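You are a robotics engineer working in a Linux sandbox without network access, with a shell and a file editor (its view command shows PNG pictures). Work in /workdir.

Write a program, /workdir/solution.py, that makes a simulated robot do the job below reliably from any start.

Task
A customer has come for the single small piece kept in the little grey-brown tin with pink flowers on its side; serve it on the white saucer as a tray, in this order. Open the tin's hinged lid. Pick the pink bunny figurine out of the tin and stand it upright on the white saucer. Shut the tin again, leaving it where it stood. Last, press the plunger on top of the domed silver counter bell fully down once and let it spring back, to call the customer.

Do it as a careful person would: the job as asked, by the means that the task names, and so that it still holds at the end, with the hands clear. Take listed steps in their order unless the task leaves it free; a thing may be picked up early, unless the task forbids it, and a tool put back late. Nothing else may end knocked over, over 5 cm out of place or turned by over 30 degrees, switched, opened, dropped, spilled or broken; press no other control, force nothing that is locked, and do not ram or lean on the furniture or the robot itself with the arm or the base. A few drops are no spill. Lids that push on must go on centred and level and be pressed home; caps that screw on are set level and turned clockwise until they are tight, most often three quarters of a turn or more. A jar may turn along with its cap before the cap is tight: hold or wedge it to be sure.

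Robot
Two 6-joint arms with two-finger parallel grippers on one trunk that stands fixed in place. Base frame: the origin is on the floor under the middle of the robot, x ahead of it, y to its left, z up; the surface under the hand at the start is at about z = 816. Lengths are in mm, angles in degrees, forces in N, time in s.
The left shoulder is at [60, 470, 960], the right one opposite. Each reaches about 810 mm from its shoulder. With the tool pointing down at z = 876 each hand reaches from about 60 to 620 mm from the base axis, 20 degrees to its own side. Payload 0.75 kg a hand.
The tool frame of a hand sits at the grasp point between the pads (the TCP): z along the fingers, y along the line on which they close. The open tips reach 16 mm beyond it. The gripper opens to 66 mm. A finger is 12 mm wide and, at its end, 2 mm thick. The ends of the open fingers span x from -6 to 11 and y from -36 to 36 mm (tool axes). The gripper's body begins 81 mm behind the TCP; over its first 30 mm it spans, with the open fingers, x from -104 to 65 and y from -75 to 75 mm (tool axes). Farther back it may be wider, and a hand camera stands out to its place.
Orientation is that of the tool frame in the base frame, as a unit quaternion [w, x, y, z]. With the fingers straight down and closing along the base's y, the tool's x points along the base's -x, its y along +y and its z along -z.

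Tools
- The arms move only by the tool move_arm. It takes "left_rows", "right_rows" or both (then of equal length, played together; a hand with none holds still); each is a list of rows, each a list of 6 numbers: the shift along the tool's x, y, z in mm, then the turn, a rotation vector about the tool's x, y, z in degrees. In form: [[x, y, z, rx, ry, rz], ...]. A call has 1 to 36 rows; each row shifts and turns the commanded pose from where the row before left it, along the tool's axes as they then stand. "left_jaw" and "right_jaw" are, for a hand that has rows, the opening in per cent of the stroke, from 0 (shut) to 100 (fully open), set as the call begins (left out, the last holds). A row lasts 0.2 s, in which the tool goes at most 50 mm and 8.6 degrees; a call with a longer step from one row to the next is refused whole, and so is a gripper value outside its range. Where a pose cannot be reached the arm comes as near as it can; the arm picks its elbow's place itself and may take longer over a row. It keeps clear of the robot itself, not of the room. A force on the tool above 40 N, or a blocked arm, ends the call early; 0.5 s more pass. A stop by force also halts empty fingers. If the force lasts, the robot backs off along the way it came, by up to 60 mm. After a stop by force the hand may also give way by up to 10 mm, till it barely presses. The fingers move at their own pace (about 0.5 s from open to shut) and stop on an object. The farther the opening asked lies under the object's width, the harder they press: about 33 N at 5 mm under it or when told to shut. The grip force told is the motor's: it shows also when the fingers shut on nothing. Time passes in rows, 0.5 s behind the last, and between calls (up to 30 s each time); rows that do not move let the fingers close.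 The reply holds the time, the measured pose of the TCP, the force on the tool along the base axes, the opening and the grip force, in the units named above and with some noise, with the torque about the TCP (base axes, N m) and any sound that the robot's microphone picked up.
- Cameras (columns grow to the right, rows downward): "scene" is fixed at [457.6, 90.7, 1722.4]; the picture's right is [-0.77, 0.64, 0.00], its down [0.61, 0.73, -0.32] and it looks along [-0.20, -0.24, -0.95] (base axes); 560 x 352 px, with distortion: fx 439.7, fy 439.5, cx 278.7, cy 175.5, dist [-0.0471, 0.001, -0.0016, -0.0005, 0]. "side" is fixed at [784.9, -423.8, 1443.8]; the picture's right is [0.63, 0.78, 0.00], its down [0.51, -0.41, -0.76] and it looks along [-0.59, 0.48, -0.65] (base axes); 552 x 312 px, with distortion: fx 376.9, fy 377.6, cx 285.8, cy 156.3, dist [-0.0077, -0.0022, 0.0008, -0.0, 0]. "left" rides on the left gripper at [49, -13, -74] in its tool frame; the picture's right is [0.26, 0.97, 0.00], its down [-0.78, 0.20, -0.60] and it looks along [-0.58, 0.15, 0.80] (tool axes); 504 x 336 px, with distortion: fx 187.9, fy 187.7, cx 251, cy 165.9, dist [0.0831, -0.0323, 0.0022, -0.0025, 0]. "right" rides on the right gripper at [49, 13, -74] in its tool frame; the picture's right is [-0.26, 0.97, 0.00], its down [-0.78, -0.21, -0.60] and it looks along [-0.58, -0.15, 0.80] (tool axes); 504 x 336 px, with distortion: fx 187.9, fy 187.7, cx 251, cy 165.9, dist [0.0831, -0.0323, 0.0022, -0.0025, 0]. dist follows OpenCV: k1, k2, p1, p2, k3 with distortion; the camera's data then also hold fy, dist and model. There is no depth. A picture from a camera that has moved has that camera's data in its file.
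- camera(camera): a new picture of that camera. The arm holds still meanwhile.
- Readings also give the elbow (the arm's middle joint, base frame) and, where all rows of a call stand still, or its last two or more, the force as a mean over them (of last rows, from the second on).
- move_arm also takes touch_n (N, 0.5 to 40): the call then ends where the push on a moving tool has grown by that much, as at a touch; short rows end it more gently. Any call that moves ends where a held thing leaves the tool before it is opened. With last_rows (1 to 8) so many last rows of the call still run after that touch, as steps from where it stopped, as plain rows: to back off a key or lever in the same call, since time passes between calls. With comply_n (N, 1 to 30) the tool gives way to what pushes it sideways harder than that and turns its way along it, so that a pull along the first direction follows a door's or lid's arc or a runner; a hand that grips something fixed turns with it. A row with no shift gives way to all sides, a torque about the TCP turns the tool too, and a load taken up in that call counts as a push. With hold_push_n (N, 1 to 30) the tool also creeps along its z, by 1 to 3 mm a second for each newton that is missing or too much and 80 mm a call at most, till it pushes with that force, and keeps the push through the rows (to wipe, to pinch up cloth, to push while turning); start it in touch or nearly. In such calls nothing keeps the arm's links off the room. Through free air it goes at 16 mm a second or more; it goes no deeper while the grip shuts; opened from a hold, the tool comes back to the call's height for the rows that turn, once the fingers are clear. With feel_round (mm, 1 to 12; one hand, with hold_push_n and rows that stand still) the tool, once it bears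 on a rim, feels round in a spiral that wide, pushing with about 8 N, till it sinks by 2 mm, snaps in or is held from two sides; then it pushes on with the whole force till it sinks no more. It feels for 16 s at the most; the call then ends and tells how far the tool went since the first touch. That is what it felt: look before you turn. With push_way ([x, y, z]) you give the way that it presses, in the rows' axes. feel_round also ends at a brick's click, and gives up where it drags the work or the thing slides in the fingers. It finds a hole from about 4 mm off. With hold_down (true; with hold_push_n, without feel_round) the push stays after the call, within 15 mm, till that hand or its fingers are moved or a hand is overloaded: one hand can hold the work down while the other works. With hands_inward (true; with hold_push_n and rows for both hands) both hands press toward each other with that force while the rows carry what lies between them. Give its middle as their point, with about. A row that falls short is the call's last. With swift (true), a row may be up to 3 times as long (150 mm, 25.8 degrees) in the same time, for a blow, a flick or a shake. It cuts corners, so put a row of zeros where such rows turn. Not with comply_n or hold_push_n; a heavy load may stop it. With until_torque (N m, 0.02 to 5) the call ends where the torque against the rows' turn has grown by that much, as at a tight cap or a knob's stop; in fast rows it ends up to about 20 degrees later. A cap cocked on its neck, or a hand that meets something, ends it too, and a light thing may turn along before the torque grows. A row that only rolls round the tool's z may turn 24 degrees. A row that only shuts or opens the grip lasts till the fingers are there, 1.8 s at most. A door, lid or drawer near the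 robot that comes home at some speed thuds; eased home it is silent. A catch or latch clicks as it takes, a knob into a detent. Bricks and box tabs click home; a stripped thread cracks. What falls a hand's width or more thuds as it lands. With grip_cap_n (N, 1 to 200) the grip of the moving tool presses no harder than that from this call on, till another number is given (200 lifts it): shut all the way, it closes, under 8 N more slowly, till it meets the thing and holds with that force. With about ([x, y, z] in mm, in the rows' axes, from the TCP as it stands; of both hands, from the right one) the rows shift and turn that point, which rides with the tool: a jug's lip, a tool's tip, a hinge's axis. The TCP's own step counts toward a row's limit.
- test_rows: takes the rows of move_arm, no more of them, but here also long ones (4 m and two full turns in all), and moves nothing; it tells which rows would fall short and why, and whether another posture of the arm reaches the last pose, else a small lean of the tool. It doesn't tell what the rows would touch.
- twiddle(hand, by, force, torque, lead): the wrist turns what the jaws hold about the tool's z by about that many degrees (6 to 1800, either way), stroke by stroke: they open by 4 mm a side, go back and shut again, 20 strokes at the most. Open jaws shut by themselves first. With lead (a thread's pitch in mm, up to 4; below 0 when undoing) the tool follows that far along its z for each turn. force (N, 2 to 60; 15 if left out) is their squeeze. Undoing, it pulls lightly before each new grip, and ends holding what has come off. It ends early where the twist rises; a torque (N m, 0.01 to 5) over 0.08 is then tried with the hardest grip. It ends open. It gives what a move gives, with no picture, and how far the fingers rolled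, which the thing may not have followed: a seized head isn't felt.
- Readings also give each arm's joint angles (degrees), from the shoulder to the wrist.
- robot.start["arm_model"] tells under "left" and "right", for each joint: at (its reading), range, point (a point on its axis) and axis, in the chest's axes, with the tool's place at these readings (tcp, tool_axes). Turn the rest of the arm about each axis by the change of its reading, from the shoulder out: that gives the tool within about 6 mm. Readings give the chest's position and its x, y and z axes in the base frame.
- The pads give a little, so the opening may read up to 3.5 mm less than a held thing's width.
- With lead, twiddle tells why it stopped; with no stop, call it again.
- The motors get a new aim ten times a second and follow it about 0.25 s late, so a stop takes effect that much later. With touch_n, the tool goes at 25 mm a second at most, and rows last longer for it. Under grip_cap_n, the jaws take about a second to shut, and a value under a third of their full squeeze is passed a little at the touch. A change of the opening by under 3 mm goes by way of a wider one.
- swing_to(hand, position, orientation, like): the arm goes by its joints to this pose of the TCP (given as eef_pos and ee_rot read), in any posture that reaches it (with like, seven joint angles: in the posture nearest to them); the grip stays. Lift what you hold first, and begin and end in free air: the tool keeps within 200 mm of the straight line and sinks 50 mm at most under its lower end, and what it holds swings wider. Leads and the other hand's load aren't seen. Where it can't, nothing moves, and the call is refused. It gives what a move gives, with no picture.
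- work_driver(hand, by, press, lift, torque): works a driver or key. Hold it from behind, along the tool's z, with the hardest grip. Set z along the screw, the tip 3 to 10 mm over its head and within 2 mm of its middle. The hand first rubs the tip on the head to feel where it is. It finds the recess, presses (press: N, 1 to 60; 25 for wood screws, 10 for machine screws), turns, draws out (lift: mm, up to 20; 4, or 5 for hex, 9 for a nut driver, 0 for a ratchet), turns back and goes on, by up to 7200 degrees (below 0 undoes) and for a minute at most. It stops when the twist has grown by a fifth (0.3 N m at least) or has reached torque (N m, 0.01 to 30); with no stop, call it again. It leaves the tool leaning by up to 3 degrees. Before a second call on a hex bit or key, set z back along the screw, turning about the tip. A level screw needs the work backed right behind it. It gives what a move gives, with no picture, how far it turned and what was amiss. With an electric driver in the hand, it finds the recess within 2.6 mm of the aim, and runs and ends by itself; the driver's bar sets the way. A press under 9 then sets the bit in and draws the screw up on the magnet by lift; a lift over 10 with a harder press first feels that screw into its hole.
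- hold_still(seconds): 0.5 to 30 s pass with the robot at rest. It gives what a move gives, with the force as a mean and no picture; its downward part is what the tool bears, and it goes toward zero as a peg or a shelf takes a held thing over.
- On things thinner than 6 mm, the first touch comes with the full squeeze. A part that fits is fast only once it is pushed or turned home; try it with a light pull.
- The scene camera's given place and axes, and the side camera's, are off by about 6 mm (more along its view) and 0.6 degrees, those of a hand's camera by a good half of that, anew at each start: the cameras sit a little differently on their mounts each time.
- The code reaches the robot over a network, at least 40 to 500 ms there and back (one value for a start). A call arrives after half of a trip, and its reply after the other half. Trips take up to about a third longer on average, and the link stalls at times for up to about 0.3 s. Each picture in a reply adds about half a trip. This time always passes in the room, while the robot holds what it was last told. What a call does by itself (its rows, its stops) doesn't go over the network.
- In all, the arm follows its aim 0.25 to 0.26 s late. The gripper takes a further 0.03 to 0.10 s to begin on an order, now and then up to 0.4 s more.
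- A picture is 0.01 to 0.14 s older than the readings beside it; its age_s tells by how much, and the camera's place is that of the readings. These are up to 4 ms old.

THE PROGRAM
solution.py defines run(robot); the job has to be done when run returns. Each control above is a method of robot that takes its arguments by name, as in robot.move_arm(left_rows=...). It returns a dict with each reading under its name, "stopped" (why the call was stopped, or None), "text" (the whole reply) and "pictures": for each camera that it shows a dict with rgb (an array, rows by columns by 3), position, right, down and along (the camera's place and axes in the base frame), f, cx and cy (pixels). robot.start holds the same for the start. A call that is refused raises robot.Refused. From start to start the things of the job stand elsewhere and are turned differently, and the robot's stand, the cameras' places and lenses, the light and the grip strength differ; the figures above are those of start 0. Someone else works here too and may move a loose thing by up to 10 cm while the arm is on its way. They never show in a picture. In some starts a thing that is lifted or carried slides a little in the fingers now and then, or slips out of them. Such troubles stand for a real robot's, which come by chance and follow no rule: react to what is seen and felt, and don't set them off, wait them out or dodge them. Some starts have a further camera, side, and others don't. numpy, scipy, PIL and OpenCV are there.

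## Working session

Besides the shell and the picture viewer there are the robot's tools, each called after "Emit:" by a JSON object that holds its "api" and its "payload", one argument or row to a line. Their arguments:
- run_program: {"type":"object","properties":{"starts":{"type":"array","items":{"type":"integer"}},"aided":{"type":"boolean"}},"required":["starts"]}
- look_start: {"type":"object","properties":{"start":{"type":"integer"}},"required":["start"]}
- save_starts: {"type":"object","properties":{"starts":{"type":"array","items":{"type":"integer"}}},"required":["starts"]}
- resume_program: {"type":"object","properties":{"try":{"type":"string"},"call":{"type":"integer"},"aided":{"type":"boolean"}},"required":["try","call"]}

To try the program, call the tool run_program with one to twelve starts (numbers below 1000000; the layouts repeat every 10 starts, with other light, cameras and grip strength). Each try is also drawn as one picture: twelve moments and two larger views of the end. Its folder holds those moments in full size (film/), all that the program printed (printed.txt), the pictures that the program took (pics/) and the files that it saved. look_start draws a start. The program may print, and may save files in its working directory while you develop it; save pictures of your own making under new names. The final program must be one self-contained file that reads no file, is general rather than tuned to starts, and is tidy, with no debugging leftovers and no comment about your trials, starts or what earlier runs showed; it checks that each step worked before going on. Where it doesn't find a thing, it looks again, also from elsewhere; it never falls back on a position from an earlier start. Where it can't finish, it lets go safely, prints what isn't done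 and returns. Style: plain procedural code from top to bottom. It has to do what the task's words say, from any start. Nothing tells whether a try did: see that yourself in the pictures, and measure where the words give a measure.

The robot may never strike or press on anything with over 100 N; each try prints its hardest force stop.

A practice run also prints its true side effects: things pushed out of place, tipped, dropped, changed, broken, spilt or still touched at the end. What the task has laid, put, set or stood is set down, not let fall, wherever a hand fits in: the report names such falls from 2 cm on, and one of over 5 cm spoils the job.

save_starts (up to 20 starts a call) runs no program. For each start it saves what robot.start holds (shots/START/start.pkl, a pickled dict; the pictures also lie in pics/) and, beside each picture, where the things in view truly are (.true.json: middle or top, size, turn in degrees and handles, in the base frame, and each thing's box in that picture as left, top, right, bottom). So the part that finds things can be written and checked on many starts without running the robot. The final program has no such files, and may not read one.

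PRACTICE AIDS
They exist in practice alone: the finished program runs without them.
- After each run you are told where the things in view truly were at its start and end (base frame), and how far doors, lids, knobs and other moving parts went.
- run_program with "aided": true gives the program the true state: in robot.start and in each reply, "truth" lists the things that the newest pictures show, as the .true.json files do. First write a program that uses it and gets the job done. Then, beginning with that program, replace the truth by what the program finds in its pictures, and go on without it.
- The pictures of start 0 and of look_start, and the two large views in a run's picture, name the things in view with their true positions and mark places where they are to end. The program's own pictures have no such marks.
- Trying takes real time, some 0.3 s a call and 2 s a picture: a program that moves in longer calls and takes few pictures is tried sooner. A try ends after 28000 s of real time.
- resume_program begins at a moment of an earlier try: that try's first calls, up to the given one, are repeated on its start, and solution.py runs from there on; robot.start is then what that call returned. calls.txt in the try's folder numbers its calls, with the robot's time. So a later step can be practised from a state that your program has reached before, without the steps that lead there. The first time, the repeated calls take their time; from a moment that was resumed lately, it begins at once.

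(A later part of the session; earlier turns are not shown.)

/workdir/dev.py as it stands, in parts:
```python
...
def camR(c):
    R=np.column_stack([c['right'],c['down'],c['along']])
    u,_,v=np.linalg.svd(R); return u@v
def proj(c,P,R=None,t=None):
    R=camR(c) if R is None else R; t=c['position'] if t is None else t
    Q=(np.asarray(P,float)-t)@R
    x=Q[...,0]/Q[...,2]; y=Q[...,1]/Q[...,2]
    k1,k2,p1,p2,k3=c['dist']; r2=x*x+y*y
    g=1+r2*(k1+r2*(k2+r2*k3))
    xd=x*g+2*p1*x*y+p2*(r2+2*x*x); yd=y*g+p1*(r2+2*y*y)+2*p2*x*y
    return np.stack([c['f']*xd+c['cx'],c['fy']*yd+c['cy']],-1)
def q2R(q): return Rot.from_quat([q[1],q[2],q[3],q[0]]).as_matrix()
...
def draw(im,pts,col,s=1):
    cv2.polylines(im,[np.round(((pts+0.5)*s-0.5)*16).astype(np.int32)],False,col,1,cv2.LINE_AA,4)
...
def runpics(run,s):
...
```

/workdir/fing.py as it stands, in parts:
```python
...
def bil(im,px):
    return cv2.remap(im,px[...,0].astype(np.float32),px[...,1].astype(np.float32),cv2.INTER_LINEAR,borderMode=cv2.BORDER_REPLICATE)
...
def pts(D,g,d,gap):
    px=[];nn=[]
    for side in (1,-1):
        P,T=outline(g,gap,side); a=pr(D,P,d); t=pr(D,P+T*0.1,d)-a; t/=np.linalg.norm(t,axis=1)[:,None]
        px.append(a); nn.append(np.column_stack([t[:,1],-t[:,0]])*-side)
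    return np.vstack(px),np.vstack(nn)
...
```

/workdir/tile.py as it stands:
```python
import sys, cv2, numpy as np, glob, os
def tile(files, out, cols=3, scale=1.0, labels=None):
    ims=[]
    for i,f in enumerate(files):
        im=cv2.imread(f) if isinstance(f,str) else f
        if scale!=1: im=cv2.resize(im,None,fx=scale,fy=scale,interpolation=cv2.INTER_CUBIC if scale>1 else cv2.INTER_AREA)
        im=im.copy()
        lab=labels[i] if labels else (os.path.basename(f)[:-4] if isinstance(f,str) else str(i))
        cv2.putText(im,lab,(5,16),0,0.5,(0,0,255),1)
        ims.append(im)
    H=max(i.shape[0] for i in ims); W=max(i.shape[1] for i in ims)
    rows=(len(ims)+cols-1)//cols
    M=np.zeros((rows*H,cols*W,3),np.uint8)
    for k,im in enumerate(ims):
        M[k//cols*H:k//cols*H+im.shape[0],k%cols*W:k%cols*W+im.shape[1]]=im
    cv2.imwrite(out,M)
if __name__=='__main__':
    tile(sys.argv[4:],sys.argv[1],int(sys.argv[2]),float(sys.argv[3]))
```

View /workdir/viz/a.png

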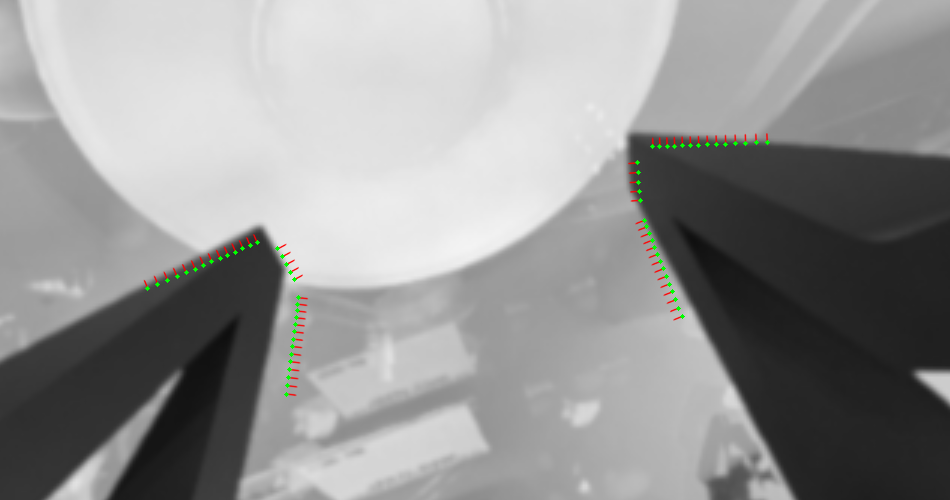

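```bash
cd /workdir; cat > fing2.py <<'EOF'
from fing import *
def targets(D,g,d,reach):
    out=[]
    for im,gap in D['ims']:
        a,n=pts(D,g,d,gap); s=np.arange(-reach,reach+.01,.25)
        pp=a[:,None]+n[:,None]*s[None,:,None]
        gr=bil(im,pp+n[:,None])-bil(im,pp-n[:,None]); k=gr.argmax(1)
        out.append((a+n*s[k][:,None],n,gr.max(1)>15))
    return out
def res(D,g,d,tg):
    return np.concatenate([((pts(D,g,d,gap)[0]-t)*n).sum(1)*w for (im,gap),(t,n,w) in zip(D['ims'],tg)])
for D in data:
    im=D['ims'][0][0]; best=None
    for dx in range(-8,9,2):
        for dy in range(-8,9,2):
            for dz in range(-9,10,3):
                d=np.array([dx,dy,dz,0,0,0.]); a,n=pts(D,g,d,66); a=a[:,None];n=n[:,None]
                sc=np.minimum(bil(im,a+3*n)-bil(im,a-3*n),60).mean()
                if best is None or sc>best[0]: best=(sc,d)
    D['d']=best[1]
pri=np.array([3,3,3,.35,.35,.35])
for it,reach in enumerate((6,4,3,2,2)):
    TG=[targets(D,g,D['d'],reach) for D in data]
    def f(x):
        return np.concatenate([np.r_[res(D,x[:8],x[8+6*i:14+6*i],tg)/0.5,x[8+6*i:14+6*i]/pri*1.0] for i,(D,tg) in enumerate(zip(data,TG))]+[[x[7]/0.01]])
    x0=np.r_[g,np.concatenate([D['d'] for D in data])]
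    m=len(f(x0)); S=np.zeros((m,len(x0)),int); S[:,:8]=1; k=(m-1)//len(data)
    for i in range(len(data)): S[i*k:(i+1)*k,8+6*i:14+6*i]=1
    r=least_squares(f,x0,loss='soft_l1',jac_sparsity=S,max_nfev=25,x_scale='jac')
    g=r.x[:8]
    for i,D in enumerate(data): D['d']=r.x[8+6*i:14+6*i]
    print(g,np.median(np.abs(r.fun))*.5)
for D,tg in zip(data,TG): print(D['s'],D['cam'],D['d'],np.median(np.abs(res(D,g,D['d'],tg))).round(2))
print(np.mean([D['d'] for D in data if D['cam']=='left'],0),np.mean([D['d'] for D in data if D['cam']=='right'],0),np.std([D['d'] for D in data],0))
pickle.dump((g,{(D['s'],D['cam']):D['d'] for D in data}),open('fing.pkl','wb'))
EOF
time python3 fing2.py
```

```text
[[-0.26 -0.78 -0.58]
 [ 0.97 -0.21 -0.15]
 [-0.   -0.6   0.8 ]] [[-0.26 -0.78 -0.58]
 [ 0.97 -0.21 -0.15]
 [ 0.   -0.6   0.8 ]] [[ 0.26 -0.78 -0.58]
 [ 0.97  0.2   0.15]
 [-0.   -0.6   0.8 ]]
[ 6.95  1.18 -3.11  0.21  0.27 -0.09  1.47  0.  ] 0.28896960219488177
[ 7.95  1.41 -2.27  0.24  0.32 -0.13  0.65 -0.  ] 0.20434128044184674
[ 8.08  1.22 -2.36  0.24  0.33 -0.13  0.71 -0.  ] 0.21872078703791903
[ 8.09  1.14 -2.36  0.24  0.34 -0.13  0.71  0.  ] 0.24128135015139057
[ 8.11  1.08 -2.35  0.24  0.34 -0.13  0.71  0.  ] 0.24348771513608286
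0 right [ 0.76 -1.31 -3.95  0.34  1.33  0.54] 0.24
0 left [-3.69  0.74 -3.81 -0.23 -1.38 -0.81] 0.25
1 right [-0.21 -0.49 -0.69 -0.07  1.38  0.68] 0.24
1 left [-1.75  3.65 -2.62 -0.08 -0.99 -0.46] 0.24
2 right [-2.44 -1.33 -2.5  -0.04  1.2   0.63] 0.24
2 left [ 0.02  4.04  1.34 -0.19 -0.58 -0.52] 0.24
3 right [-3.13 -4.05  0.5   0.05  0.88  0.21] 0.23
3 left [-2.63 -0.06  2.11  0.16 -1.68 -0.94] 0.24
4 right [ 2.01 -2.73 -6.15  0.2   0.82  0.68] 0.23
4 left [-1.77  1.78 -0.61 -0.02 -1.12 -0.8 ] 0.24
5 right [ 1.51 -2.08  0.    0.06  1.04  0.51] 0.24
5 left [ 0.9   3.44 -7.21  0.12 -1.01 -0.38] 0.24
6 right [ 3.09 -2.65 -3.76  0.37  0.69 -0.  ] 0.24
6 left [-0.31  3.5   0.94  0.15 -0.69 -0.32] 0.25
7 right [ 0.48 -0.59 -3.86  0.2   1.35  0.67] 0.24
7 left [ 3.32 -0.48 -7.95 -0.07 -1.3  -0.1 ] 0.25
8 right [ 1.64 -1.24 -0.97  0.15  1.09  0.31] 0.25
8 left [-1.01  2.51  3.21  0.1  -1.12 -0.37] 0.25
9 right [ 2.99 -3.5   0.31  0.38  0.94  0.33] 0.24
9 left [ 3.87  0.22 -8.46  0.4  -1.58 -0.55] 0.24
11 right [-0.33 -5.6  -1.14  0.38  0.48  0.65] 0.25
11 left [ 1.84 -2.77 -3.    0.5  -1.86 -0.82] 0.25
12 right [-3.41  0.06 -0.65  0.37  1.47  0.33] 0.24
12 left [-4.15  1.37  0.54  0.03 -1.33 -0.39] 0.25
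[-0.45  1.5  -2.13  0.07 -1.22 -0.54] [ 0.25 -2.13 -1.9   0.2   1.05  0.46] [2.34 2.55 3.1  0.2  1.18 0.55]
real	1m43.540s
user	1m43.501s
sys	0m0.180s
```

```bash
cd /workdir; cat > fing3.py <<'EOF'
import fing
from fing import *
g0,dd=pickle.load(open('fing.pkl','rb'))
def pts2(D,g,d,gap):
    px=[];nn=[]; sg=1 if D['cam']=='right' else -1
    Rc=D['R']@Rot.from_rotvec(d[3:],degrees=True).as_matrix(); t0=D['t']+d[:3]
    for side in (1,-1):
        gg=g[:8] if side==sg else g[8:]
        xa,ya,xb,ax,ay,cx,yb,cy=gg; h=gap/2
        a=np.array([xa,h+ya,16]); b=np.array([xb,h+yb,16])
        segs=[(a+np.array([ax,ay,-1])*20,a+np.array([ax,ay,-1])*2,10),(a+(b-a)*0.25,a+(b-a)*0.75,4),(b+np.array([cx,cy,-1])*2,b+np.array([cx,cy,-1])*22,10)]
        for p,q,n in segs:
            P=np.linspace(p,q,n)*[1,side,1]; u=proj(D['c'],P,Rc,t0); t=np.gradient(u,axis=0); t/=np.linalg.norm(t,axis=1)[:,None]
            px.append(u); nn.append(np.column_stack([t[:,1],-t[:,0]])*-side)
    return np.vstack(px),np.vstack(nn)
def targets(D,g,d,reach):
    out=[]
    for im,gap in D['ims']:
        a,n=pts2(D,g,d,gap); s=np.arange(-reach,reach+.01,.125)
        pp=a[:,None]+n[:,None]*s[None,:,None]
        gr=bil(im,pp+n[:,None])-bil(im,pp-n[:,None]); k=gr.argmax(1)
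        out.append((a+n*s[k][:,None],n,gr.max(1)>15))
    return out
def res(D,g,d,tg):
    return np.concatenate([((pts2(D,g,d,gap)[0]-t)*n).sum(1)*w for (im,gap),(t,n,w) in zip(D['ims'],tg)])
g=np.tile(np.r_[g0[:7],0],2)
for D in data: D['d']=dd[(D['s'],D['cam'])].copy()
pri=np.array([2.5,2.5,3,.25,.25,.25]); N=len(data)
for it,reach in enumerate((3,3,2,2,2,2)):
    rows=[];rr=[]
    for i,D in enumerate(data):
        tg=targets(D,g,D['d'],reach); r0=res(D,g,D['d'],tg); Jm=np.zeros((len(r0)+6,16+6*N))
        for k in range(16): e=np.zeros(16); e[k]=1e-3; Jm[:-6,k]=(res(D,g+e,D['d'],tg)-r0)/1e-3
        for k in range(6): e=np.zeros(6); e[k]=1e-3; Jm[:-6,16+6*i+k]=(res(D,g,D['d']+e,tg)-r0)/1e-3
        w=np.r_[1/np.sqrt(1+(r0/.5)**2)/0.6,1/pri]; Jm[-6:,16+6*i:22+6*i]=np.eye(6)
        rows.append(Jm*w[:,None]); rr.append(np.r_[r0,D['d']]*w); D['r']=r0
    dx=np.linalg.lstsq(np.vstack(rows),-np.concatenate(rr),rcond=None)[0]
    g=g+dx[:16]
    for i,D in enumerate(data): D['d']=D['d']+dx[16+6*i:22+6*i]
    print(g,np.median(np.abs(np.concatenate([D['r'] for D in data]))))
for D in data: print(D['s'],D['cam'],D['d'],np.median(np.abs(D['r'])).round(2))
print(np.mean([D['d'] for D in data if D['cam']=='left'],0),np.mean([D['d'] for D in data if D['cam']=='right'],0),np.std([D['d'] for D in data],0))
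print(np.median([D['r'] for D in data if D['cam']=='right'],0).reshape(6,-1))
pickle.dump((g,{(D['s'],D['cam']):D['d'] for D in data}),open('fing3.pkl','wb'))
EOF
time python3 fing3.py
```

```text
[[-0.26 -0.78 -0.58]
 [ 0.97 -0.21 -0.15]
 [-0.   -0.6   0.8 ]] [[-0.26 -0.78 -0.58]
 [ 0.97 -0.21 -0.15]
 [ 0.   -0.6   0.8 ]] [[ 0.26 -0.78 -0.58]
 [ 0.97  0.2   0.15]
 [-0.   -0.6   0.8 ]]
[ 9.66  0.08 -0.46  0.19  0.46 -0.3  -0.3   0.08  9.33  0.63 -0.82  0.2   0.47 -0.28  0.49  0.06] 0.24999999999999745
[ 9.82 -0.03 -0.32  0.17  0.5  -0.36 -0.33  0.1   9.49  0.45 -0.65  0.19  0.51 -0.34  0.38  0.09] 0.12500000000002226
[ 9.87 -0.05 -0.29  0.17  0.51 -0.37 -0.33  0.1   9.54  0.4  -0.64  0.19  0.5  -0.36  0.35  0.1 ] 0.12500000000000963
[ 9.88 -0.06 -0.33  0.17  0.51 -0.38 -0.33  0.1   9.54  0.37 -0.65  0.19  0.5  -0.36  0.35  0.1 ] 0.1250000000000086
[ 9.88 -0.07 -0.31  0.17  0.51 -0.38 -0.34  0.1   9.55  0.37 -0.67  0.19  0.5  -0.36  0.35  0.1 ] 0.1250000000000086
[ 9.88 -0.06 -0.31  0.17  0.51 -0.38 -0.34  0.1   9.55  0.37 -0.67  0.19  0.5  -0.36  0.36  0.1 ] 0.1250000000000086
0 right [ 0.99  0.87 -1.43  0.05  0.02  0.03] 0.13
0 left [-4.2  -1.43 -1.65  0.    0.02 -0.09] 0.13
1 right [-0.31  1.48  1.55 -0.08  0.08  0.12] 0.13
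1 left [-1.81  2.1  -0.55 -0.01  0.04  0.03] 0.13
2 right [-2.58  0.4  -0.27  0.    0.06  0.04] 0.13
2 left [ 0.06  3.05  3.47 -0.1   0.16 -0.09] 0.13
3 right [-3.06 -2.7   2.57  0.05 -0.04 -0.22] 0.13
3 left [-2.8  -2.41  4.54  0.07 -0.13 -0.31] 0.13
4 right [ 2.2  -1.33 -3.71  0.05 -0.05  0.2 ] 0.13
4 left [-1.82 -0.04  1.55 -0.03  0.06 -0.24] 0.13
5 right [ 1.72 -0.37  2.3  -0.11 -0.06  0.06] 0.13
5 left [ 1.05  1.7  -5.05  0.01  0.03  0.1 ] 0.13
6 right [ 3.8  -1.39 -1.24 -0.06 -0.07 -0.32] 0.13
6 left [ 0.05  2.29  3.25 -0.04  0.13  0.1 ] 0.13
7 right [ 0.49  1.44 -1.36  0.05  0.09  0.11] 0.13
7 left [ 3.35 -2.7  -5.59 -0.19 -0.    0.43] 0.13
8 right [ 1.84  0.46  1.34 -0.03 -0.   -0.19] 0.13
8 left [-0.85  0.84  5.64 -0.07  0.01  0.11] 0.13
9 right [ 3.59 -1.98  2.74 -0.   -0.   -0.06] 0.13
9 left [ 4.03 -2.44 -5.7   0.05 -0.12 -0.06] 0.13
11 right [ 0.2  -4.72  1.08  0.14 -0.13  0.31] 0.13
11 left [ 1.81 -5.99 -0.03  0.07  0.02 -0.17] 0.13
12 right [-3.32  2.22  2.04  0.1   0.1  -0.25] 0.13
12 left [-4.45 -0.59  2.93  0.12 -0.03  0.19] 0.19
[-0.46 -0.47  0.23 -0.01  0.02 -0.  ] [ 0.46 -0.47  0.47  0.01  0.   -0.01] [2.51 2.26 3.05 0.08 0.07 0.19]
[[ 0.06  0.13 -0.25 -0.06  0.06  0.    0.06  0.19  0.19  0.44  0.06  0.    0.19  0.19 -0.06  0.    0.    0.12  0.    0.    0.    0.06  0.13  0.  ]
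 [ 0.13  0.   -0.06 -0.06 -0.06 -0.06  0.    0.12  0.13  0.19 -0.06  0.   -0.12  0.06  0.06 -0.06 -0.06  0.06  0.13  0.   -0.13  0.   -0.06  0.  ]
 [ 0.    0.06 -0.06  0.   -0.06  0.12 -0.06  0.   -0.12  0.25  0.   -0.12  0.06  0.12 -0.06 -0.06 -0.06  0.   -0.12  0.06 -0.19 -0.12  0.   -0.13]
 [-0.12 -0.06  0.    0.    0.    0.    0.   -0.12  0.    0.19  0.    0.06  0.    0.    0.19  0.    0.13 -0.06  0.    0.12 -0.06  0.06 -0.06  0.  ]
 [ 0.19  0.06  0.06 -0.12 -0.13  0.13 -0.12 -0.37 -0.25  0.    0.    0.   -0.06  0.06  0.    0.    0.    0.06  0.12  0.13  0.25  0.25  0.12  0.31]
 [ 0.13  0.    0.06 -0.13  0.    0.   -0.12 -0.19 -0.06  0.   -0.    0.   -0.12  0.06  0.19  0.    0.    0.19  0.13 -0.13  0.06  0.   -0.31  0.19]]
real	0m16.918s
user	0m17.059s
sys	0m0.677s
```

```bash
cd /workdir; cat > z2.py <<'EOF'
from dev import *
ims=[];L=[]
for s in (0,1,3,5,7,9):
  P=runpics('006',s)
  for p in P:
    if p['cam']=='right' and p['note'] in ('front','endfar'):
      c=p['pic']; u=proj(c,np.array(p['truth']['floral tin']['centre'])+[0,0,8]); x,y=np.clip(u.astype(int)-[100,80],0,[304,176])
      ims.append(cv2.resize(c['rgb'][y:y+160,x:x+200,::-1],None,fx=2,fy=2,interpolation=cv2.INTER_CUBIC)); L.append(f"{s} {p['note']}")
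tile(ims,'viz/a.png',4,1,L)
print({k:v for k,v in c.items() if k!='rgb'})
EOF
python3 z2.py
```

```text
{'position': array([ 454.5, -177.9,  987.2]), 'right': array([-0.968 ,  0.1792,  0.1757]), 'down': array([0.1992, 0.1233, 0.9722]), 'along': array([ 0.1525,  0.9761, -0.1551]), 'f': 187.9, 'cx': 251.0, 'cy': 165.9, 'fy': 187.7, 'dist': array([ 0.0831, -0.0323,  0.0022, -0.0025,  0.    ]), 'model': 'radial', 'age_s': 0.117}
```

View /workdir/viz/a.png

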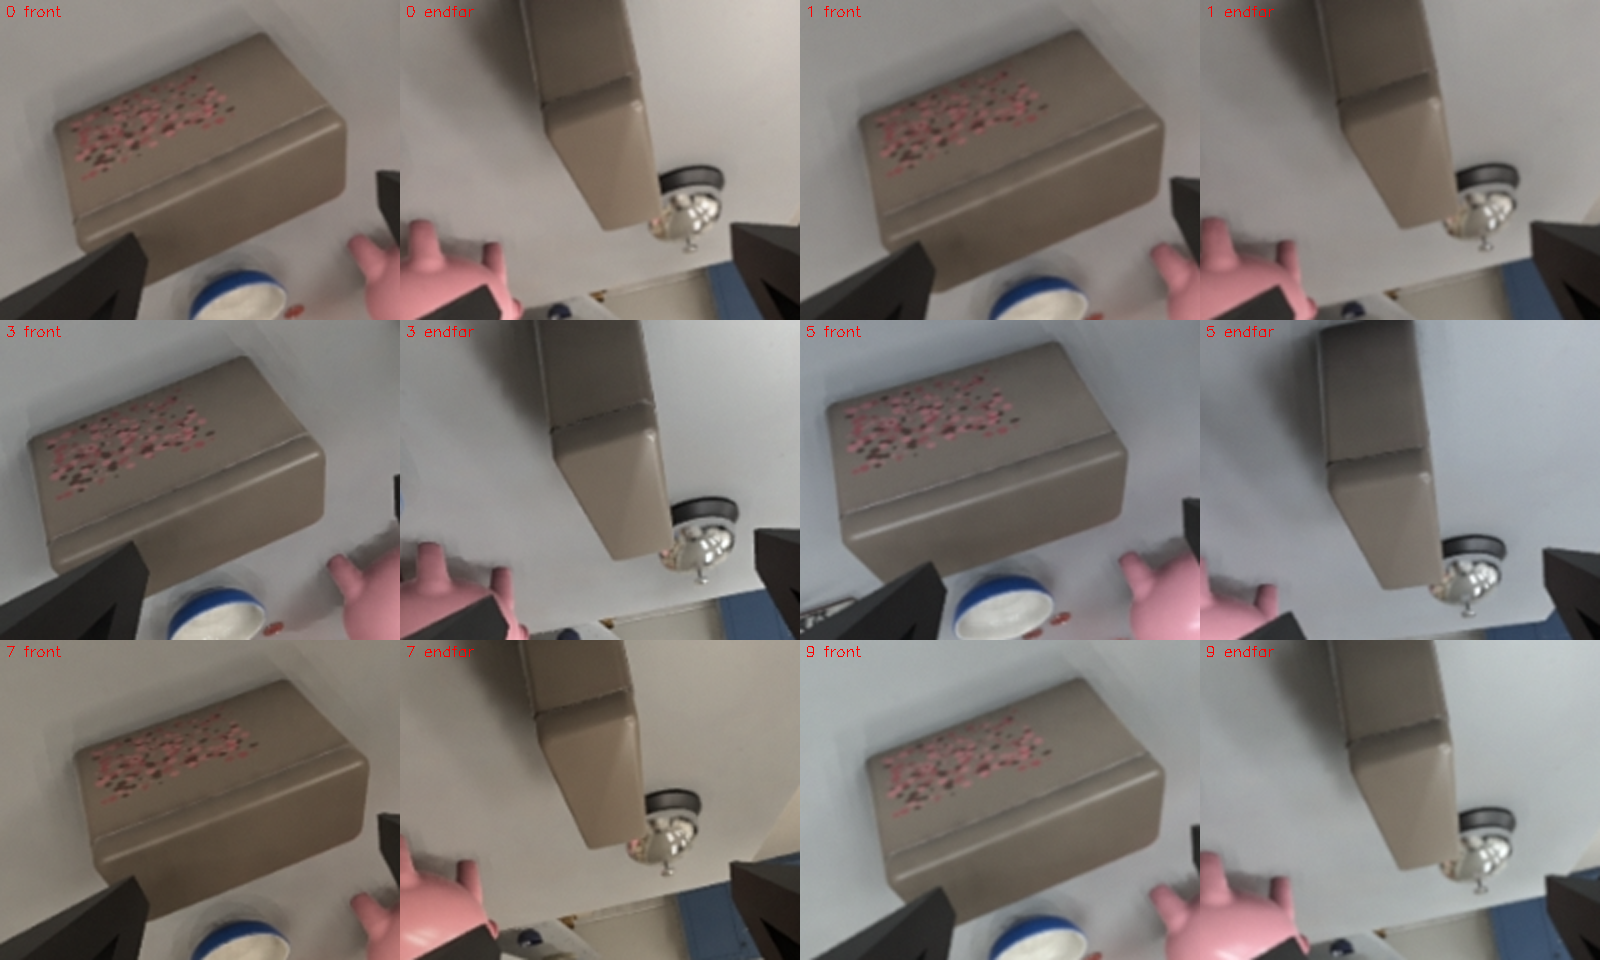

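```bash
cd /workdir; cat > an1.py <<'EOF'
from dev import *
import sys
np.set_printoptions(suppress=True, precision=2, linewidth=200)
_,MD=pickle.load(open('fing3.pkl','rb'))
def bil(im,px):
    return cv2.remap(im,px[...,0].astype(np.float32),px[...,1].astype(np.float32),cv2.INTER_LINEAR,borderMode=cv2.BORDER_REPLICATE)
def rrect(a,b,r,z):
    t=np.radians(np.arange(0,91,22.5)); q=np.column_stack([a-r+r*np.cos(t),b-r+r*np.sin(t)])
    q=np.vstack([q*s for s in ([1,1],[1,-1],[-1,1],[-1,-1])]); return np.column_stack([q,np.full(len(q),z)])
def tincloud(a=20,b=52.5,h=75,r=4,e=3):
    return np.vstack([rrect(a,b,r,0)]+[rrect(a-e*(1-np.cos(t)),b-e*(1-np.cos(t)),max(r-e*(1-np.cos(t)),.1),h-e+e*np.sin(t)) for t in np.radians([0,30,60,90])])
def sil(cloud,R,t,n=120,idx=None):
    L=(cloud-t)@R; fl=(L[:,:2]/L[:,2:]).astype(np.float32)
    k=cv2.convexHull(fl,returnPoints=False)[:,0]; k=np.r_[k,k[0]]
    s=np.r_[0,np.cumsum(np.linalg.norm(np.diff(fl[k],axis=0),axis=1))]
    u=np.interp((np.arange(n)+.5)*s[-1]/n,s,np.arange(len(k))); i=u.astype(int); f=(u-i)[:,None]
    return k[i],k[i+1],f
def feat(rgb):
    c=cv2.GaussianBlur(rgb.astype(np.float32),(0,0),0.8)+4; L=c.mean(2)
    return np.dstack([L/np.median(L[:120]),2*(c[...,0]-c[...,2])/np.median(L[:120])]).astype(np.float32)
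def fmask(c,Rc,tc,gap):
    m=np.zeros(c['rgb'].shape[:2],np.uint8)
    for sd in (1,-1):
        P=np.array([[9.7,0,16],[-.5,0,16],[9.7+.18*42,21,-26],[-.5-.37*70,0,-54],[20,60,-30],[0,70,-60]])+[0,gap/2,0]
        cv2.fillConvexPoly(m,cv2.convexHull(proj(dict(c,dist=np.zeros(5)),P*[1,sd,1],Rc,tc).astype(np.int32)),1)
    return cv2.dilate(m,np.ones((9,9),np.uint8))
def setup(p):
    h=p['cam']; c=p['pic']; sg=1 if h=='right' else -1; d=MD[(p['s'],h)]
    Rc=Rot.from_matrix(np.column_stack([[-0.2588*sg,0.9659,0],[-0.7755,-0.2078*sg,-0.596],[-0.576,-0.1543*sg,0.803]])).as_matrix()
    st=p['start']; Rc=q2R(st[h+'_ee_rot']).T@camR(st['pictures'][h]); t0=q2R(st[h+'_ee_rot']).T@(st['pictures'][h]['position']-st[h+'_eef_pos'])
    Rt=camR(c)@Rc.T; pt=c['position']-Rt@t0; tc=np.array([49,13*sg,-74.8])+d[:3]
    return dict(c=c,Rt=Rt,pt=pt,Rc=Rc,tc=tc,F=feat(c['rgb']),mask=fmask(c,Rc,tc,p['read'][h+'_finger_gap']),o=np.array(p['truth']['floral tin']['centre'])-[0,0,30])
def campose(V,x):
    Rt=V['Rt']@Rot.from_rotvec(x[3:6],degrees=True).as_matrix(); pt=V['pt']+V['Rt']@x[:3]
    return Rt@V['Rc'],pt+Rt@V['tc']
def measure(V,x,cloud,reach):
    R,t=campose(V,x); W=cloud+V['o']; i,j,f=sil(W,R,t); P=W[i]*(1-f)+W[j]*f
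    a=proj(V['c'],P,R,t); T=proj(V['c'],P+(W[j]-W[i])*1e-3,R,t)-a; T/=np.linalg.norm(T,axis=1)[:,None]+1e-12; n=np.column_stack([T[:,1],-T[:,0]])
    s=np.arange(-2*reach,2*reach+.01,.25); pp=a[:,None]+n[:,None]*s[None,:,None]
    d=bil(V['F'],pp+n[:,None])-bil(V['F'],pp-n[:,None]); g=np.linalg.norm(d,axis=2)*np.where(d[...,0]-d[...,1]>0,1,.5)
    g=np.minimum(g,0.3+0.1*g)*np.exp(-.5*(s/reach)**2*.5); k=g.argmax(1)
    H,Wd=V['mask'].shape; tg=a+n*s[k][:,None]
    ok=(a[:,0]>3)&(a[:,0]<Wd-4)&(a[:,1]>3)&(a[:,1]<H-4)&(bil(V['mask'],a[None])[0]==0)
    return (i,j,f),tg,n,ok*np.clip(g.max(1)/0.1,0,1),g[:,len(s)//2]*ok
def resid(V,x,cloud,M):
    (i,j,f),tg,n,w,_=M; R,t=campose(V,x); W=cloud+V['o']
    return ((proj(V['c'],W[i]*(1-f)+W[j]*f,R,t)-tg)*n).sum(1)
pri=np.array([8,8,8,4,4,4.])
def fit(V,x,cloud):
    for reach in (8,8,5,5,3,3,2,1.5,1.5):
        M=measure(V,x,cloud,reach)
        r0=resid(V,x,cloud,M); Jm=np.column_stack([(resid(V,x+e*1e-3,cloud,M)-r0)/1e-3 for e in np.eye(6)]); dx=np.zeros(6)
        for k in range(5):
            r=r0+Jm@dx; w=M[3]/(1+(r/(reach*(.8 if k<1 else .3)))**2)/(reach*.7)**2
            A=Jm.T@(Jm*w[:,None])+np.diag(1/pri**2); dx=-np.linalg.solve(A,Jm.T@(w*r0)+x/pri**2)
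        x=x+dx
    M=measure(V,x,cloud,1.5); r=resid(V,x,cloud,M)
    return x,M[4].sum(),np.median(np.abs(r[M[3]>.5])),np.sqrt(np.diag(np.linalg.inv(A)))
if __name__=='__main__':
    cloud=tincloud(); out=[]; ims=[]
    for s in list(range(10))+[11,12]:
        for p in runpics('006',s):
            if p['cam'] in ('left','right') and p['note'] in ('far','front','endfar','end'):
                V=setup(p)
                c=[fit(V,np.array([a,b,0,0,0,0.]),cloud) for a in (-8,0,8) for b in (-8,0,8)]; x,sc,md,sd=max(c,key=lambda k:k[1])
                print(s,p['cam'],p['note'].ljust(7),x,'%.1f %.2f'%(sc,md),sd); out.append((s,p['cam'],p['note'],x))
                if s in (3,7):
                    im=p['pic']['rgb'][...,::-1].copy(); im[V['mask']>0]//=2; R,t=campose(V,x); W=cloud+V['o']; i,j,f=sil(W,R,t); draw(im,proj(V['c'],W[i]*(1-f)+W[j]*f,R,t),(0,255,0)); ims.append(im[:230,60:440])
    tile(ims,'viz/a.png',4,1); pickle.dump(out,open('an1.pkl','wb'))
EOF
time python3 an1.py
```

```text
0 right far     [-5.77  2.62 -5.53 -0.03  2.5   1.47] 22.0 0.00 [1.48 1.43 0.66 0.54 0.5  0.33]
0 right front   [-4.08  1.05 -5.29 -0.26  2.36  1.45] 19.7 0.12 [0.72 0.76 0.44 0.45 0.38 0.27]
0 right endfar  [ 1.45  2.03 -7.76  1.7  -1.35 -0.22] 16.6 0.25 [2.48 1.23 1.12 0.57 0.83 0.42]
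0 right end     [ 0.16  1.08 -6.73  1.93 -1.05 -0.45] 16.0 0.25 [0.96 0.65 0.57 0.51 0.49 0.41]
0 left far     [-7.49  4.06  0.34 -2.44  2.54 -0.28] 26.8 0.00 [1.32 1.31 0.58 0.5  0.46 0.3 ]
0 left front   [-5.86  5.97  0.46 -1.88  2.47 -0.16] 23.4 0.00 [0.64 0.76 0.43 0.45 0.34 0.25]
0 left endfar  [ 2.34  0.33 -6.31  0.17 -1.49  1.  ] 20.1 0.25 [2.53 1.04 0.99 0.49 0.84 0.35]
0 left end     [ 1.52  0.96 -5.15 -0.06 -1.18  1.33] 18.0 0.00 [1.   0.79 0.61 0.58 0.5  0.5 ]
1 right far     [-4.91 -1.33  0.25  1.09  2.61  0.43] 21.6 0.25 [1.39 1.34 0.57 0.52 0.49 0.32]
1 right front   [-3.12 -3.29  0.17  0.73  2.31  0.39] 19.3 0.25 [0.65 0.74 0.4  0.45 0.35 0.25]
1 right endfar  [ 3.25 -0.02 -7.32  1.14 -1.95 -0.45] 15.0 0.25 [2.47 1.37 1.09 0.62 0.82 0.44]
1 right end     [ 2.61 -0.98 -6.2   1.41 -1.52 -0.89] 15.1 0.25 [0.95 0.64 0.53 0.5  0.51 0.4 ]
1 left far     [-6.06 -2.28 -7.01  0.83  2.26 -2.92] 23.5 0.00 [1.48 1.47 0.68 0.54 0.5  0.31]
1 left front   [-4.91 -1.45 -5.67  0.9   2.2  -2.88] 22.5 0.00 [0.71 0.79 0.44 0.45 0.36 0.26]
1 left endfar  [-1.54  0.86 -9.38 -1.81 -2.8  -0.69] 18.2 0.00 [2.64 1.39 1.11 0.61 0.85 0.49]
1 left end     [-3.21  1.04 -8.4  -2.16 -2.5  -0.45] 15.9 0.00 [0.97 0.9  0.59 0.65 0.51 0.6 ]
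2 right far     [-8.57 -2.3  -0.27  3.25  1.55  1.51] 23.8 0.25 [1.28 1.31 0.58 0.51 0.45 0.29]
2 right front   [-5.83 -3.48  0.11  2.83  1.49  1.28] 20.6 0.00 [0.64 0.69 0.41 0.42 0.34 0.24]
2 right endfar  [ 2.32  7.73 -4.38 -0.75  0.67  0.45] 19.5 0.25 [2.36 1.52 2.18 0.48 0.89 0.34]
2 right end     [ 0.61  5.21  0.26 -1.23  0.61  0.04] 17.4 0.25 [0.82 0.52 0.53 0.45 0.47 0.36]
2 left far     [ -3.26 -10.85  -7.09   1.39   0.77  -1.4 ] 22.6 0.00 [1.61 1.48 0.71 0.54 0.53 0.33]
2 left front   [-0.86 -9.71 -7.18  1.75  0.62 -1.29] 20.1 0.00 [0.87 0.85 0.49 0.47 0.41 0.28]
2 left endfar  [-1.61 -2.07 -2.43 -2.73 -0.73 -0.08] 19.5 0.25 [2.14 0.93 0.93 0.46 0.73 0.32]
2 left end     [-3.32 -2.39 -1.18 -2.88 -0.71  0.17] 17.2 0.00 [0.81 0.65 0.53 0.51 0.45 0.44]
3 right far     [-1.41 11.75 -5.89 -1.3   0.91 -0.43] 21.8 0.00 [1.62 1.49 0.73 0.55 0.53 0.33]
3 right front   [ 0.71 10.25 -5.28 -1.62  0.81 -0.52] 20.5 0.25 [0.81 0.82 0.48 0.46 0.4  0.27]
3 right endfar  [ 3.29  2.62 -1.81  3.33  0.09 -1.61] 17.7 0.25 [2.29 1.09 1.02 0.54 0.79 0.38]
3 right end     [ 1.82  2.89 -0.71  3.79  0.31 -2.16] 16.9 0.12 [0.78 0.57 0.5  0.48 0.45 0.39]
3 left far     [-6.76 -7.45 -4.98  0.18  1.15  0.65] 23.5 0.25 [1.43 1.36 0.58 0.51 0.48 0.31]
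3 left front   [-3.79 -5.9  -4.62  0.8   0.99  1.03] 19.9 0.00 [0.69 0.75 0.41 0.43 0.35 0.26]
3 left endfar  [ 1.33 -2.5  -0.73  0.26  0.12  1.73] 17.0 0.00 [2.22 1.02 0.93 0.49 0.76 0.33]
3 left end     [-0.29 -4.58 -0.32 -0.75  0.51  2.66] 16.0 0.00 [0.7  0.59 0.5  0.49 0.42 0.41]
4 right far     [-6.72  5.39 -2.84  1.72  0.42 -1.92] 25.3 0.00 [1.53 1.36 0.64 0.53 0.52 0.32]
4 right front   [-3.85  4.63 -2.69  1.44  0.8  -2.44] 22.8 0.25 [0.83 0.81 0.44 0.47 0.42 0.27]
4 right endfar  [ 4.74  7.95  1.66 -1.17  1.68 -2.92] 21.6 0.25 [2.5  0.84 0.97 0.43 0.86 0.28]
4 right end     [ 1.97  8.87  3.84 -0.54  2.1  -3.42] 21.4 0.25 [0.76 0.36 0.46 0.35 0.46 0.26]
4 left far     [-5.04  3.12 -3.58  0.22  4.62 -7.5 ] 25.5 0.00 [1.44 1.43 0.63 0.53 0.5  0.33]
4 left front   [-4.71  6.04 -3.59  1.27  4.23 -7.48] 23.4 0.00 [0.67 0.8  0.47 0.46 0.34 0.25]
4 left endfar  [ -8.79   7.01 -13.31  -2.84  -4.88  -5.22] 16.2 0.00 [3.04 2.45 1.68 1.02 0.87 0.97]
4 left end     [ -5.53   9.96 -15.39  -2.57  -5.13  -5.3 ] 15.2 0.00 [1.13 1.41 0.76 0.85 0.52 0.92]
5 right far     [-8.23 10.93 -6.74  1.13 -0.92 -5.32] 25.3 0.25 [1.52 1.4  0.65 0.53 0.49 0.31]
5 right front   [-3.92 10.91 -6.28  0.77 -0.81 -5.84] 21.8 0.25 [0.82 0.72 0.41 0.42 0.4  0.25]
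5 right endfar  [ 6.49  9.05  4.45 -0.17  3.05 -6.12] 20.5 0.25 [2.1  0.83 0.82 0.43 0.8  0.26]
5 right end     [ 3.32 10.61  5.84  0.1   3.11 -6.95] 19.7 0.25 [0.67 0.4  0.49 0.4  0.42 0.3 ]
5 left far     [-9.56  0.45 -1.53 -2.9   1.52 -0.78] 26.0 0.00 [1.4  1.35 0.63 0.53 0.48 0.31]
5 left front   [-7.54  1.74 -0.82 -2.35  1.73 -0.61] 23.1 0.00 [0.67 0.73 0.41 0.45 0.36 0.25]
5 left endfar  [ 5.2  -2.87 -2.55  1.22  1.08 -0.08] 22.2 0.25 [2.71 0.89 0.98 0.42 0.91 0.27]
5 left end     [ 2.99 -3.14 -1.01  0.86  1.45  0.23] 22.0 0.00 [0.99 0.43 0.5  0.37 0.52 0.26]
6 right far     [-6.13 -1.24 -3.43  1.64  3.57  0.16] 22.6 0.00 [1.49 1.38 0.6  0.53 0.51 0.33]
6 right front   [-4.96 -3.36 -2.96  1.18  3.56  0.18] 19.7 0.00 [0.71 0.76 0.41 0.46 0.37 0.26]
6 right endfar  [-0.16 -2.1  -9.56  0.99 -2.05 -1.29] 14.2 0.25 [2.62 1.15 1.1  0.54 0.88 0.38]
6 right end     [-0.66 -2.8  -9.04  1.2  -2.07 -1.8 ] 13.3 0.25 [1.   0.73 0.56 0.54 0.52 0.44]
6 left far     [-6.88  1.45 -3.53 -1.53  3.16  0.45] 26.5 0.00 [1.41 1.34 0.57 0.52 0.49 0.31]
6 left front   [-5.81  3.27 -3.54 -0.86  2.97  0.39] 23.8 0.00 [0.67 0.71 0.37 0.43 0.35 0.24]
6 left endfar  [-0.57 -0.3  -9.13 -0.9  -2.88  2.24] 18.5 0.25 [2.76 1.41 1.08 0.62 0.88 0.48]
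6 left end     [-2.85  0.41 -8.12 -1.09 -2.09  2.23] 16.6 0.00 [0.97 0.72 0.52 0.52 0.49 0.43]
7 right far     [-7.96 -6.56 -4.11  0.63  5.34 -1.04] 24.2 0.00 [1.47 1.43 0.63 0.53 0.5  0.33]
7 right front   [-6.42 -8.71 -3.79 -0.13  5.11 -1.31] 21.8 0.25 [0.69 0.78 0.43 0.45 0.36 0.25]
7 right endfar  [  0.73  -2.38 -15.65  -1.16  -4.36  -3.15] 14.2 0.25 [3.07 2.   1.35 0.81 0.95 0.71]
7 right end     [ -0.59  -2.98 -16.13  -0.9   -3.65  -3.78] 14.2 0.25 [1.16 0.96 0.63 0.62 0.56 0.55]
7 left far     [-8.23 -0.56 -5.27 -0.92  2.    0.47] 22.2 0.00 [1.58 1.48 0.64 0.56 0.54 0.34]
7 left front   [-6.52  0.41 -4.94 -0.46  1.99  0.39] 19.8 0.00 [0.78 0.76 0.46 0.46 0.4  0.28]
7 left endfar  [ 0.89 -0.53 -8.25 -0.7  -1.68  1.58] 17.6 0.25 [2.6  1.15 1.12 0.53 0.85 0.36]
7 left end     [-1.02 -0.53 -6.94 -1.15 -1.3   1.84] 16.4 0.25 [0.94 0.58 0.56 0.47 0.49 0.36]
8 right far     [-4.2   6.43 -8.12 -0.63  2.37  4.75] 19.7 0.00 [1.56 1.55 0.7  0.57 0.52 0.35]
8 right front   [-2.48  5.13 -7.57 -1.05  2.21  4.72] 17.5 0.00 [0.83 0.84 0.54 0.47 0.39 0.28]
8 right endfar  [-2.18 -1.87 -5.45  0.86 -2.49  4.23] 15.3 0.25 [2.32 1.32 1.12 0.6  0.76 0.45]
8 right end     [-4.35  0.87 -6.79  2.26 -1.48  2.91] 17.5 0.25 [0.86 1.19 1.57 0.51 0.61 0.34]
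8 left far     [-7.73 -3.72 -2.81 -1.77  1.04  3.71] 19.7 0.00 [1.42 1.34 0.57 0.51 0.48 0.31]
8 left front   [-5.34 -2.28 -2.06 -1.29  1.28  3.89] 16.4 0.25 [0.72 0.73 0.37 0.43 0.37 0.24]
8 left endfar  [ 0.22 -2.3   1.11  1.02  0.67  4.15] 15.7 0.25 [2.35 1.   0.94 0.48 0.8  0.32]
8 left end     [ 0.36 -4.52  0.94 -0.1   0.86  5.29] 15.5 0.25 [0.78 0.53 0.48 0.44 0.43 0.35]
9 right far     [-8.12  0.08 -4.44  0.74  3.33 -0.32] 23.3 0.00 [1.49 1.38 0.59 0.52 0.51 0.33]
9 right front   [-5.59 -1.33 -3.82  0.6   3.01 -0.45] 20.4 0.00 [0.71 0.74 0.39 0.44 0.37 0.26]
9 right endfar  [ 0.12 -0.19 -7.92  0.39 -2.17 -2.23] 15.1 0.25 [2.63 1.37 1.1  0.61 0.86 0.46]
9 right end     [-1.24 -0.54 -7.48  0.83 -1.6  -2.57] 15.2 0.25 [1.01 0.69 0.51 0.51 0.53 0.41]
9 left far     [-4.78 -9.35 -6.74  1.38  1.46  3.18] 22.6 0.00 [1.71 1.52 0.74 0.57 0.57 0.35]
9 left front   [-2.23 -7.73 -6.11  1.66  1.17  3.3 ] 20.1 0.25 [0.87 0.82 0.47 0.47 0.43 0.28]
9 left endfar  [ 0.14 -2.19 -4.97 -2.45  0.11  4.2 ] 18.5 0.25 [2.77 1.06 1.13 0.49 0.98 0.32]
9 left end     [-0.49 -1.69 -3.97 -2.46 -0.41  4.67] 18.2 0.00 [0.97 0.58 0.56 0.45 0.51 0.34]
11 right far     [-4.16 -0.9  -0.31  1.19  3.29  0.9 ] 20.9 0.00 [1.47 1.42 0.65 0.54 0.51 0.32]
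11 right front   [-2.98 -3.22  0.09  0.86  3.16  0.71] 19.6 0.25 [0.67 0.75 0.39 0.45 0.36 0.26]
11 right endfar  [ 2.56 -0.16 -6.2   0.88 -1.3  -0.07] 14.4 0.25 [2.72 1.37 1.12 0.62 0.9  0.46]
11 right end     [ 1.82 -0.39 -5.6   1.63 -0.79 -0.6 ] 13.9 0.25 [1.02 0.69 0.54 0.53 0.55 0.43]
11 left far     [-6.01 -2.73 -6.2   0.93  2.81 -3.12] 26.0 0.25 [1.53 1.48 0.65 0.55 0.51 0.34]
11 left front   [-4.72 -1.68 -5.32  1.24  2.65 -3.27] 23.2 0.12 [0.77 0.8  0.49 0.46 0.38 0.28]
11 left endfar  [ -3.24   3.18 -10.    -0.76  -2.03  -2.04] 18.4 0.00 [2.6  2.   3.14 0.61 1.02 0.35]
11 left end     [-3.55  2.2  -8.49 -1.67 -1.91 -1.24] 18.1 0.25 [0.92 1.25 1.79 0.53 0.68 0.33]
12 right far     [-8.41 -2.41 -0.51  3.35  1.93  1.28] 24.7 0.12 [1.29 1.35 0.58 0.52 0.45 0.31]
12 right front   [-6.03 -4.23  0.07  2.75  2.11  0.88] 20.8 0.25 [0.59 0.66 0.38 0.41 0.32 0.24]
12 right endfar  [ 1.02  7.4  -6.01 -0.93  1.91  0.38] 21.3 0.25 [2.24 1.36 1.82 0.43 0.82 0.3 ]
12 right end     [ 0.81  5.6  -1.14 -1.    1.41 -0.19] 22.1 0.00 [0.74 0.92 1.2  0.41 0.53 0.31]
12 left far     [ -2.38 -11.22  -7.89   1.67   1.03  -0.85] 24.2 0.00 [1.59 1.49 0.74 0.54 0.51 0.32]
12 left front   [ -0.42 -10.6   -7.49   1.77   0.93  -0.9 ] 21.6 0.25 [0.8  0.85 0.52 0.47 0.38 0.27]
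12 left endfar  [-2.12 -4.48 -6.89 -2.92  0.18 -0.06] 21.6 0.25 [2.18 1.57 2.07 0.49 0.84 0.31]
12 left end     [-3.81 -3.68 -2.76 -2.69 -0.16  0.13] 18.9 0.25 [0.97 1.42 1.86 0.61 0.79 0.34]
real	0m25.866s
user	0m25.660s
sys	0m0.332s
```

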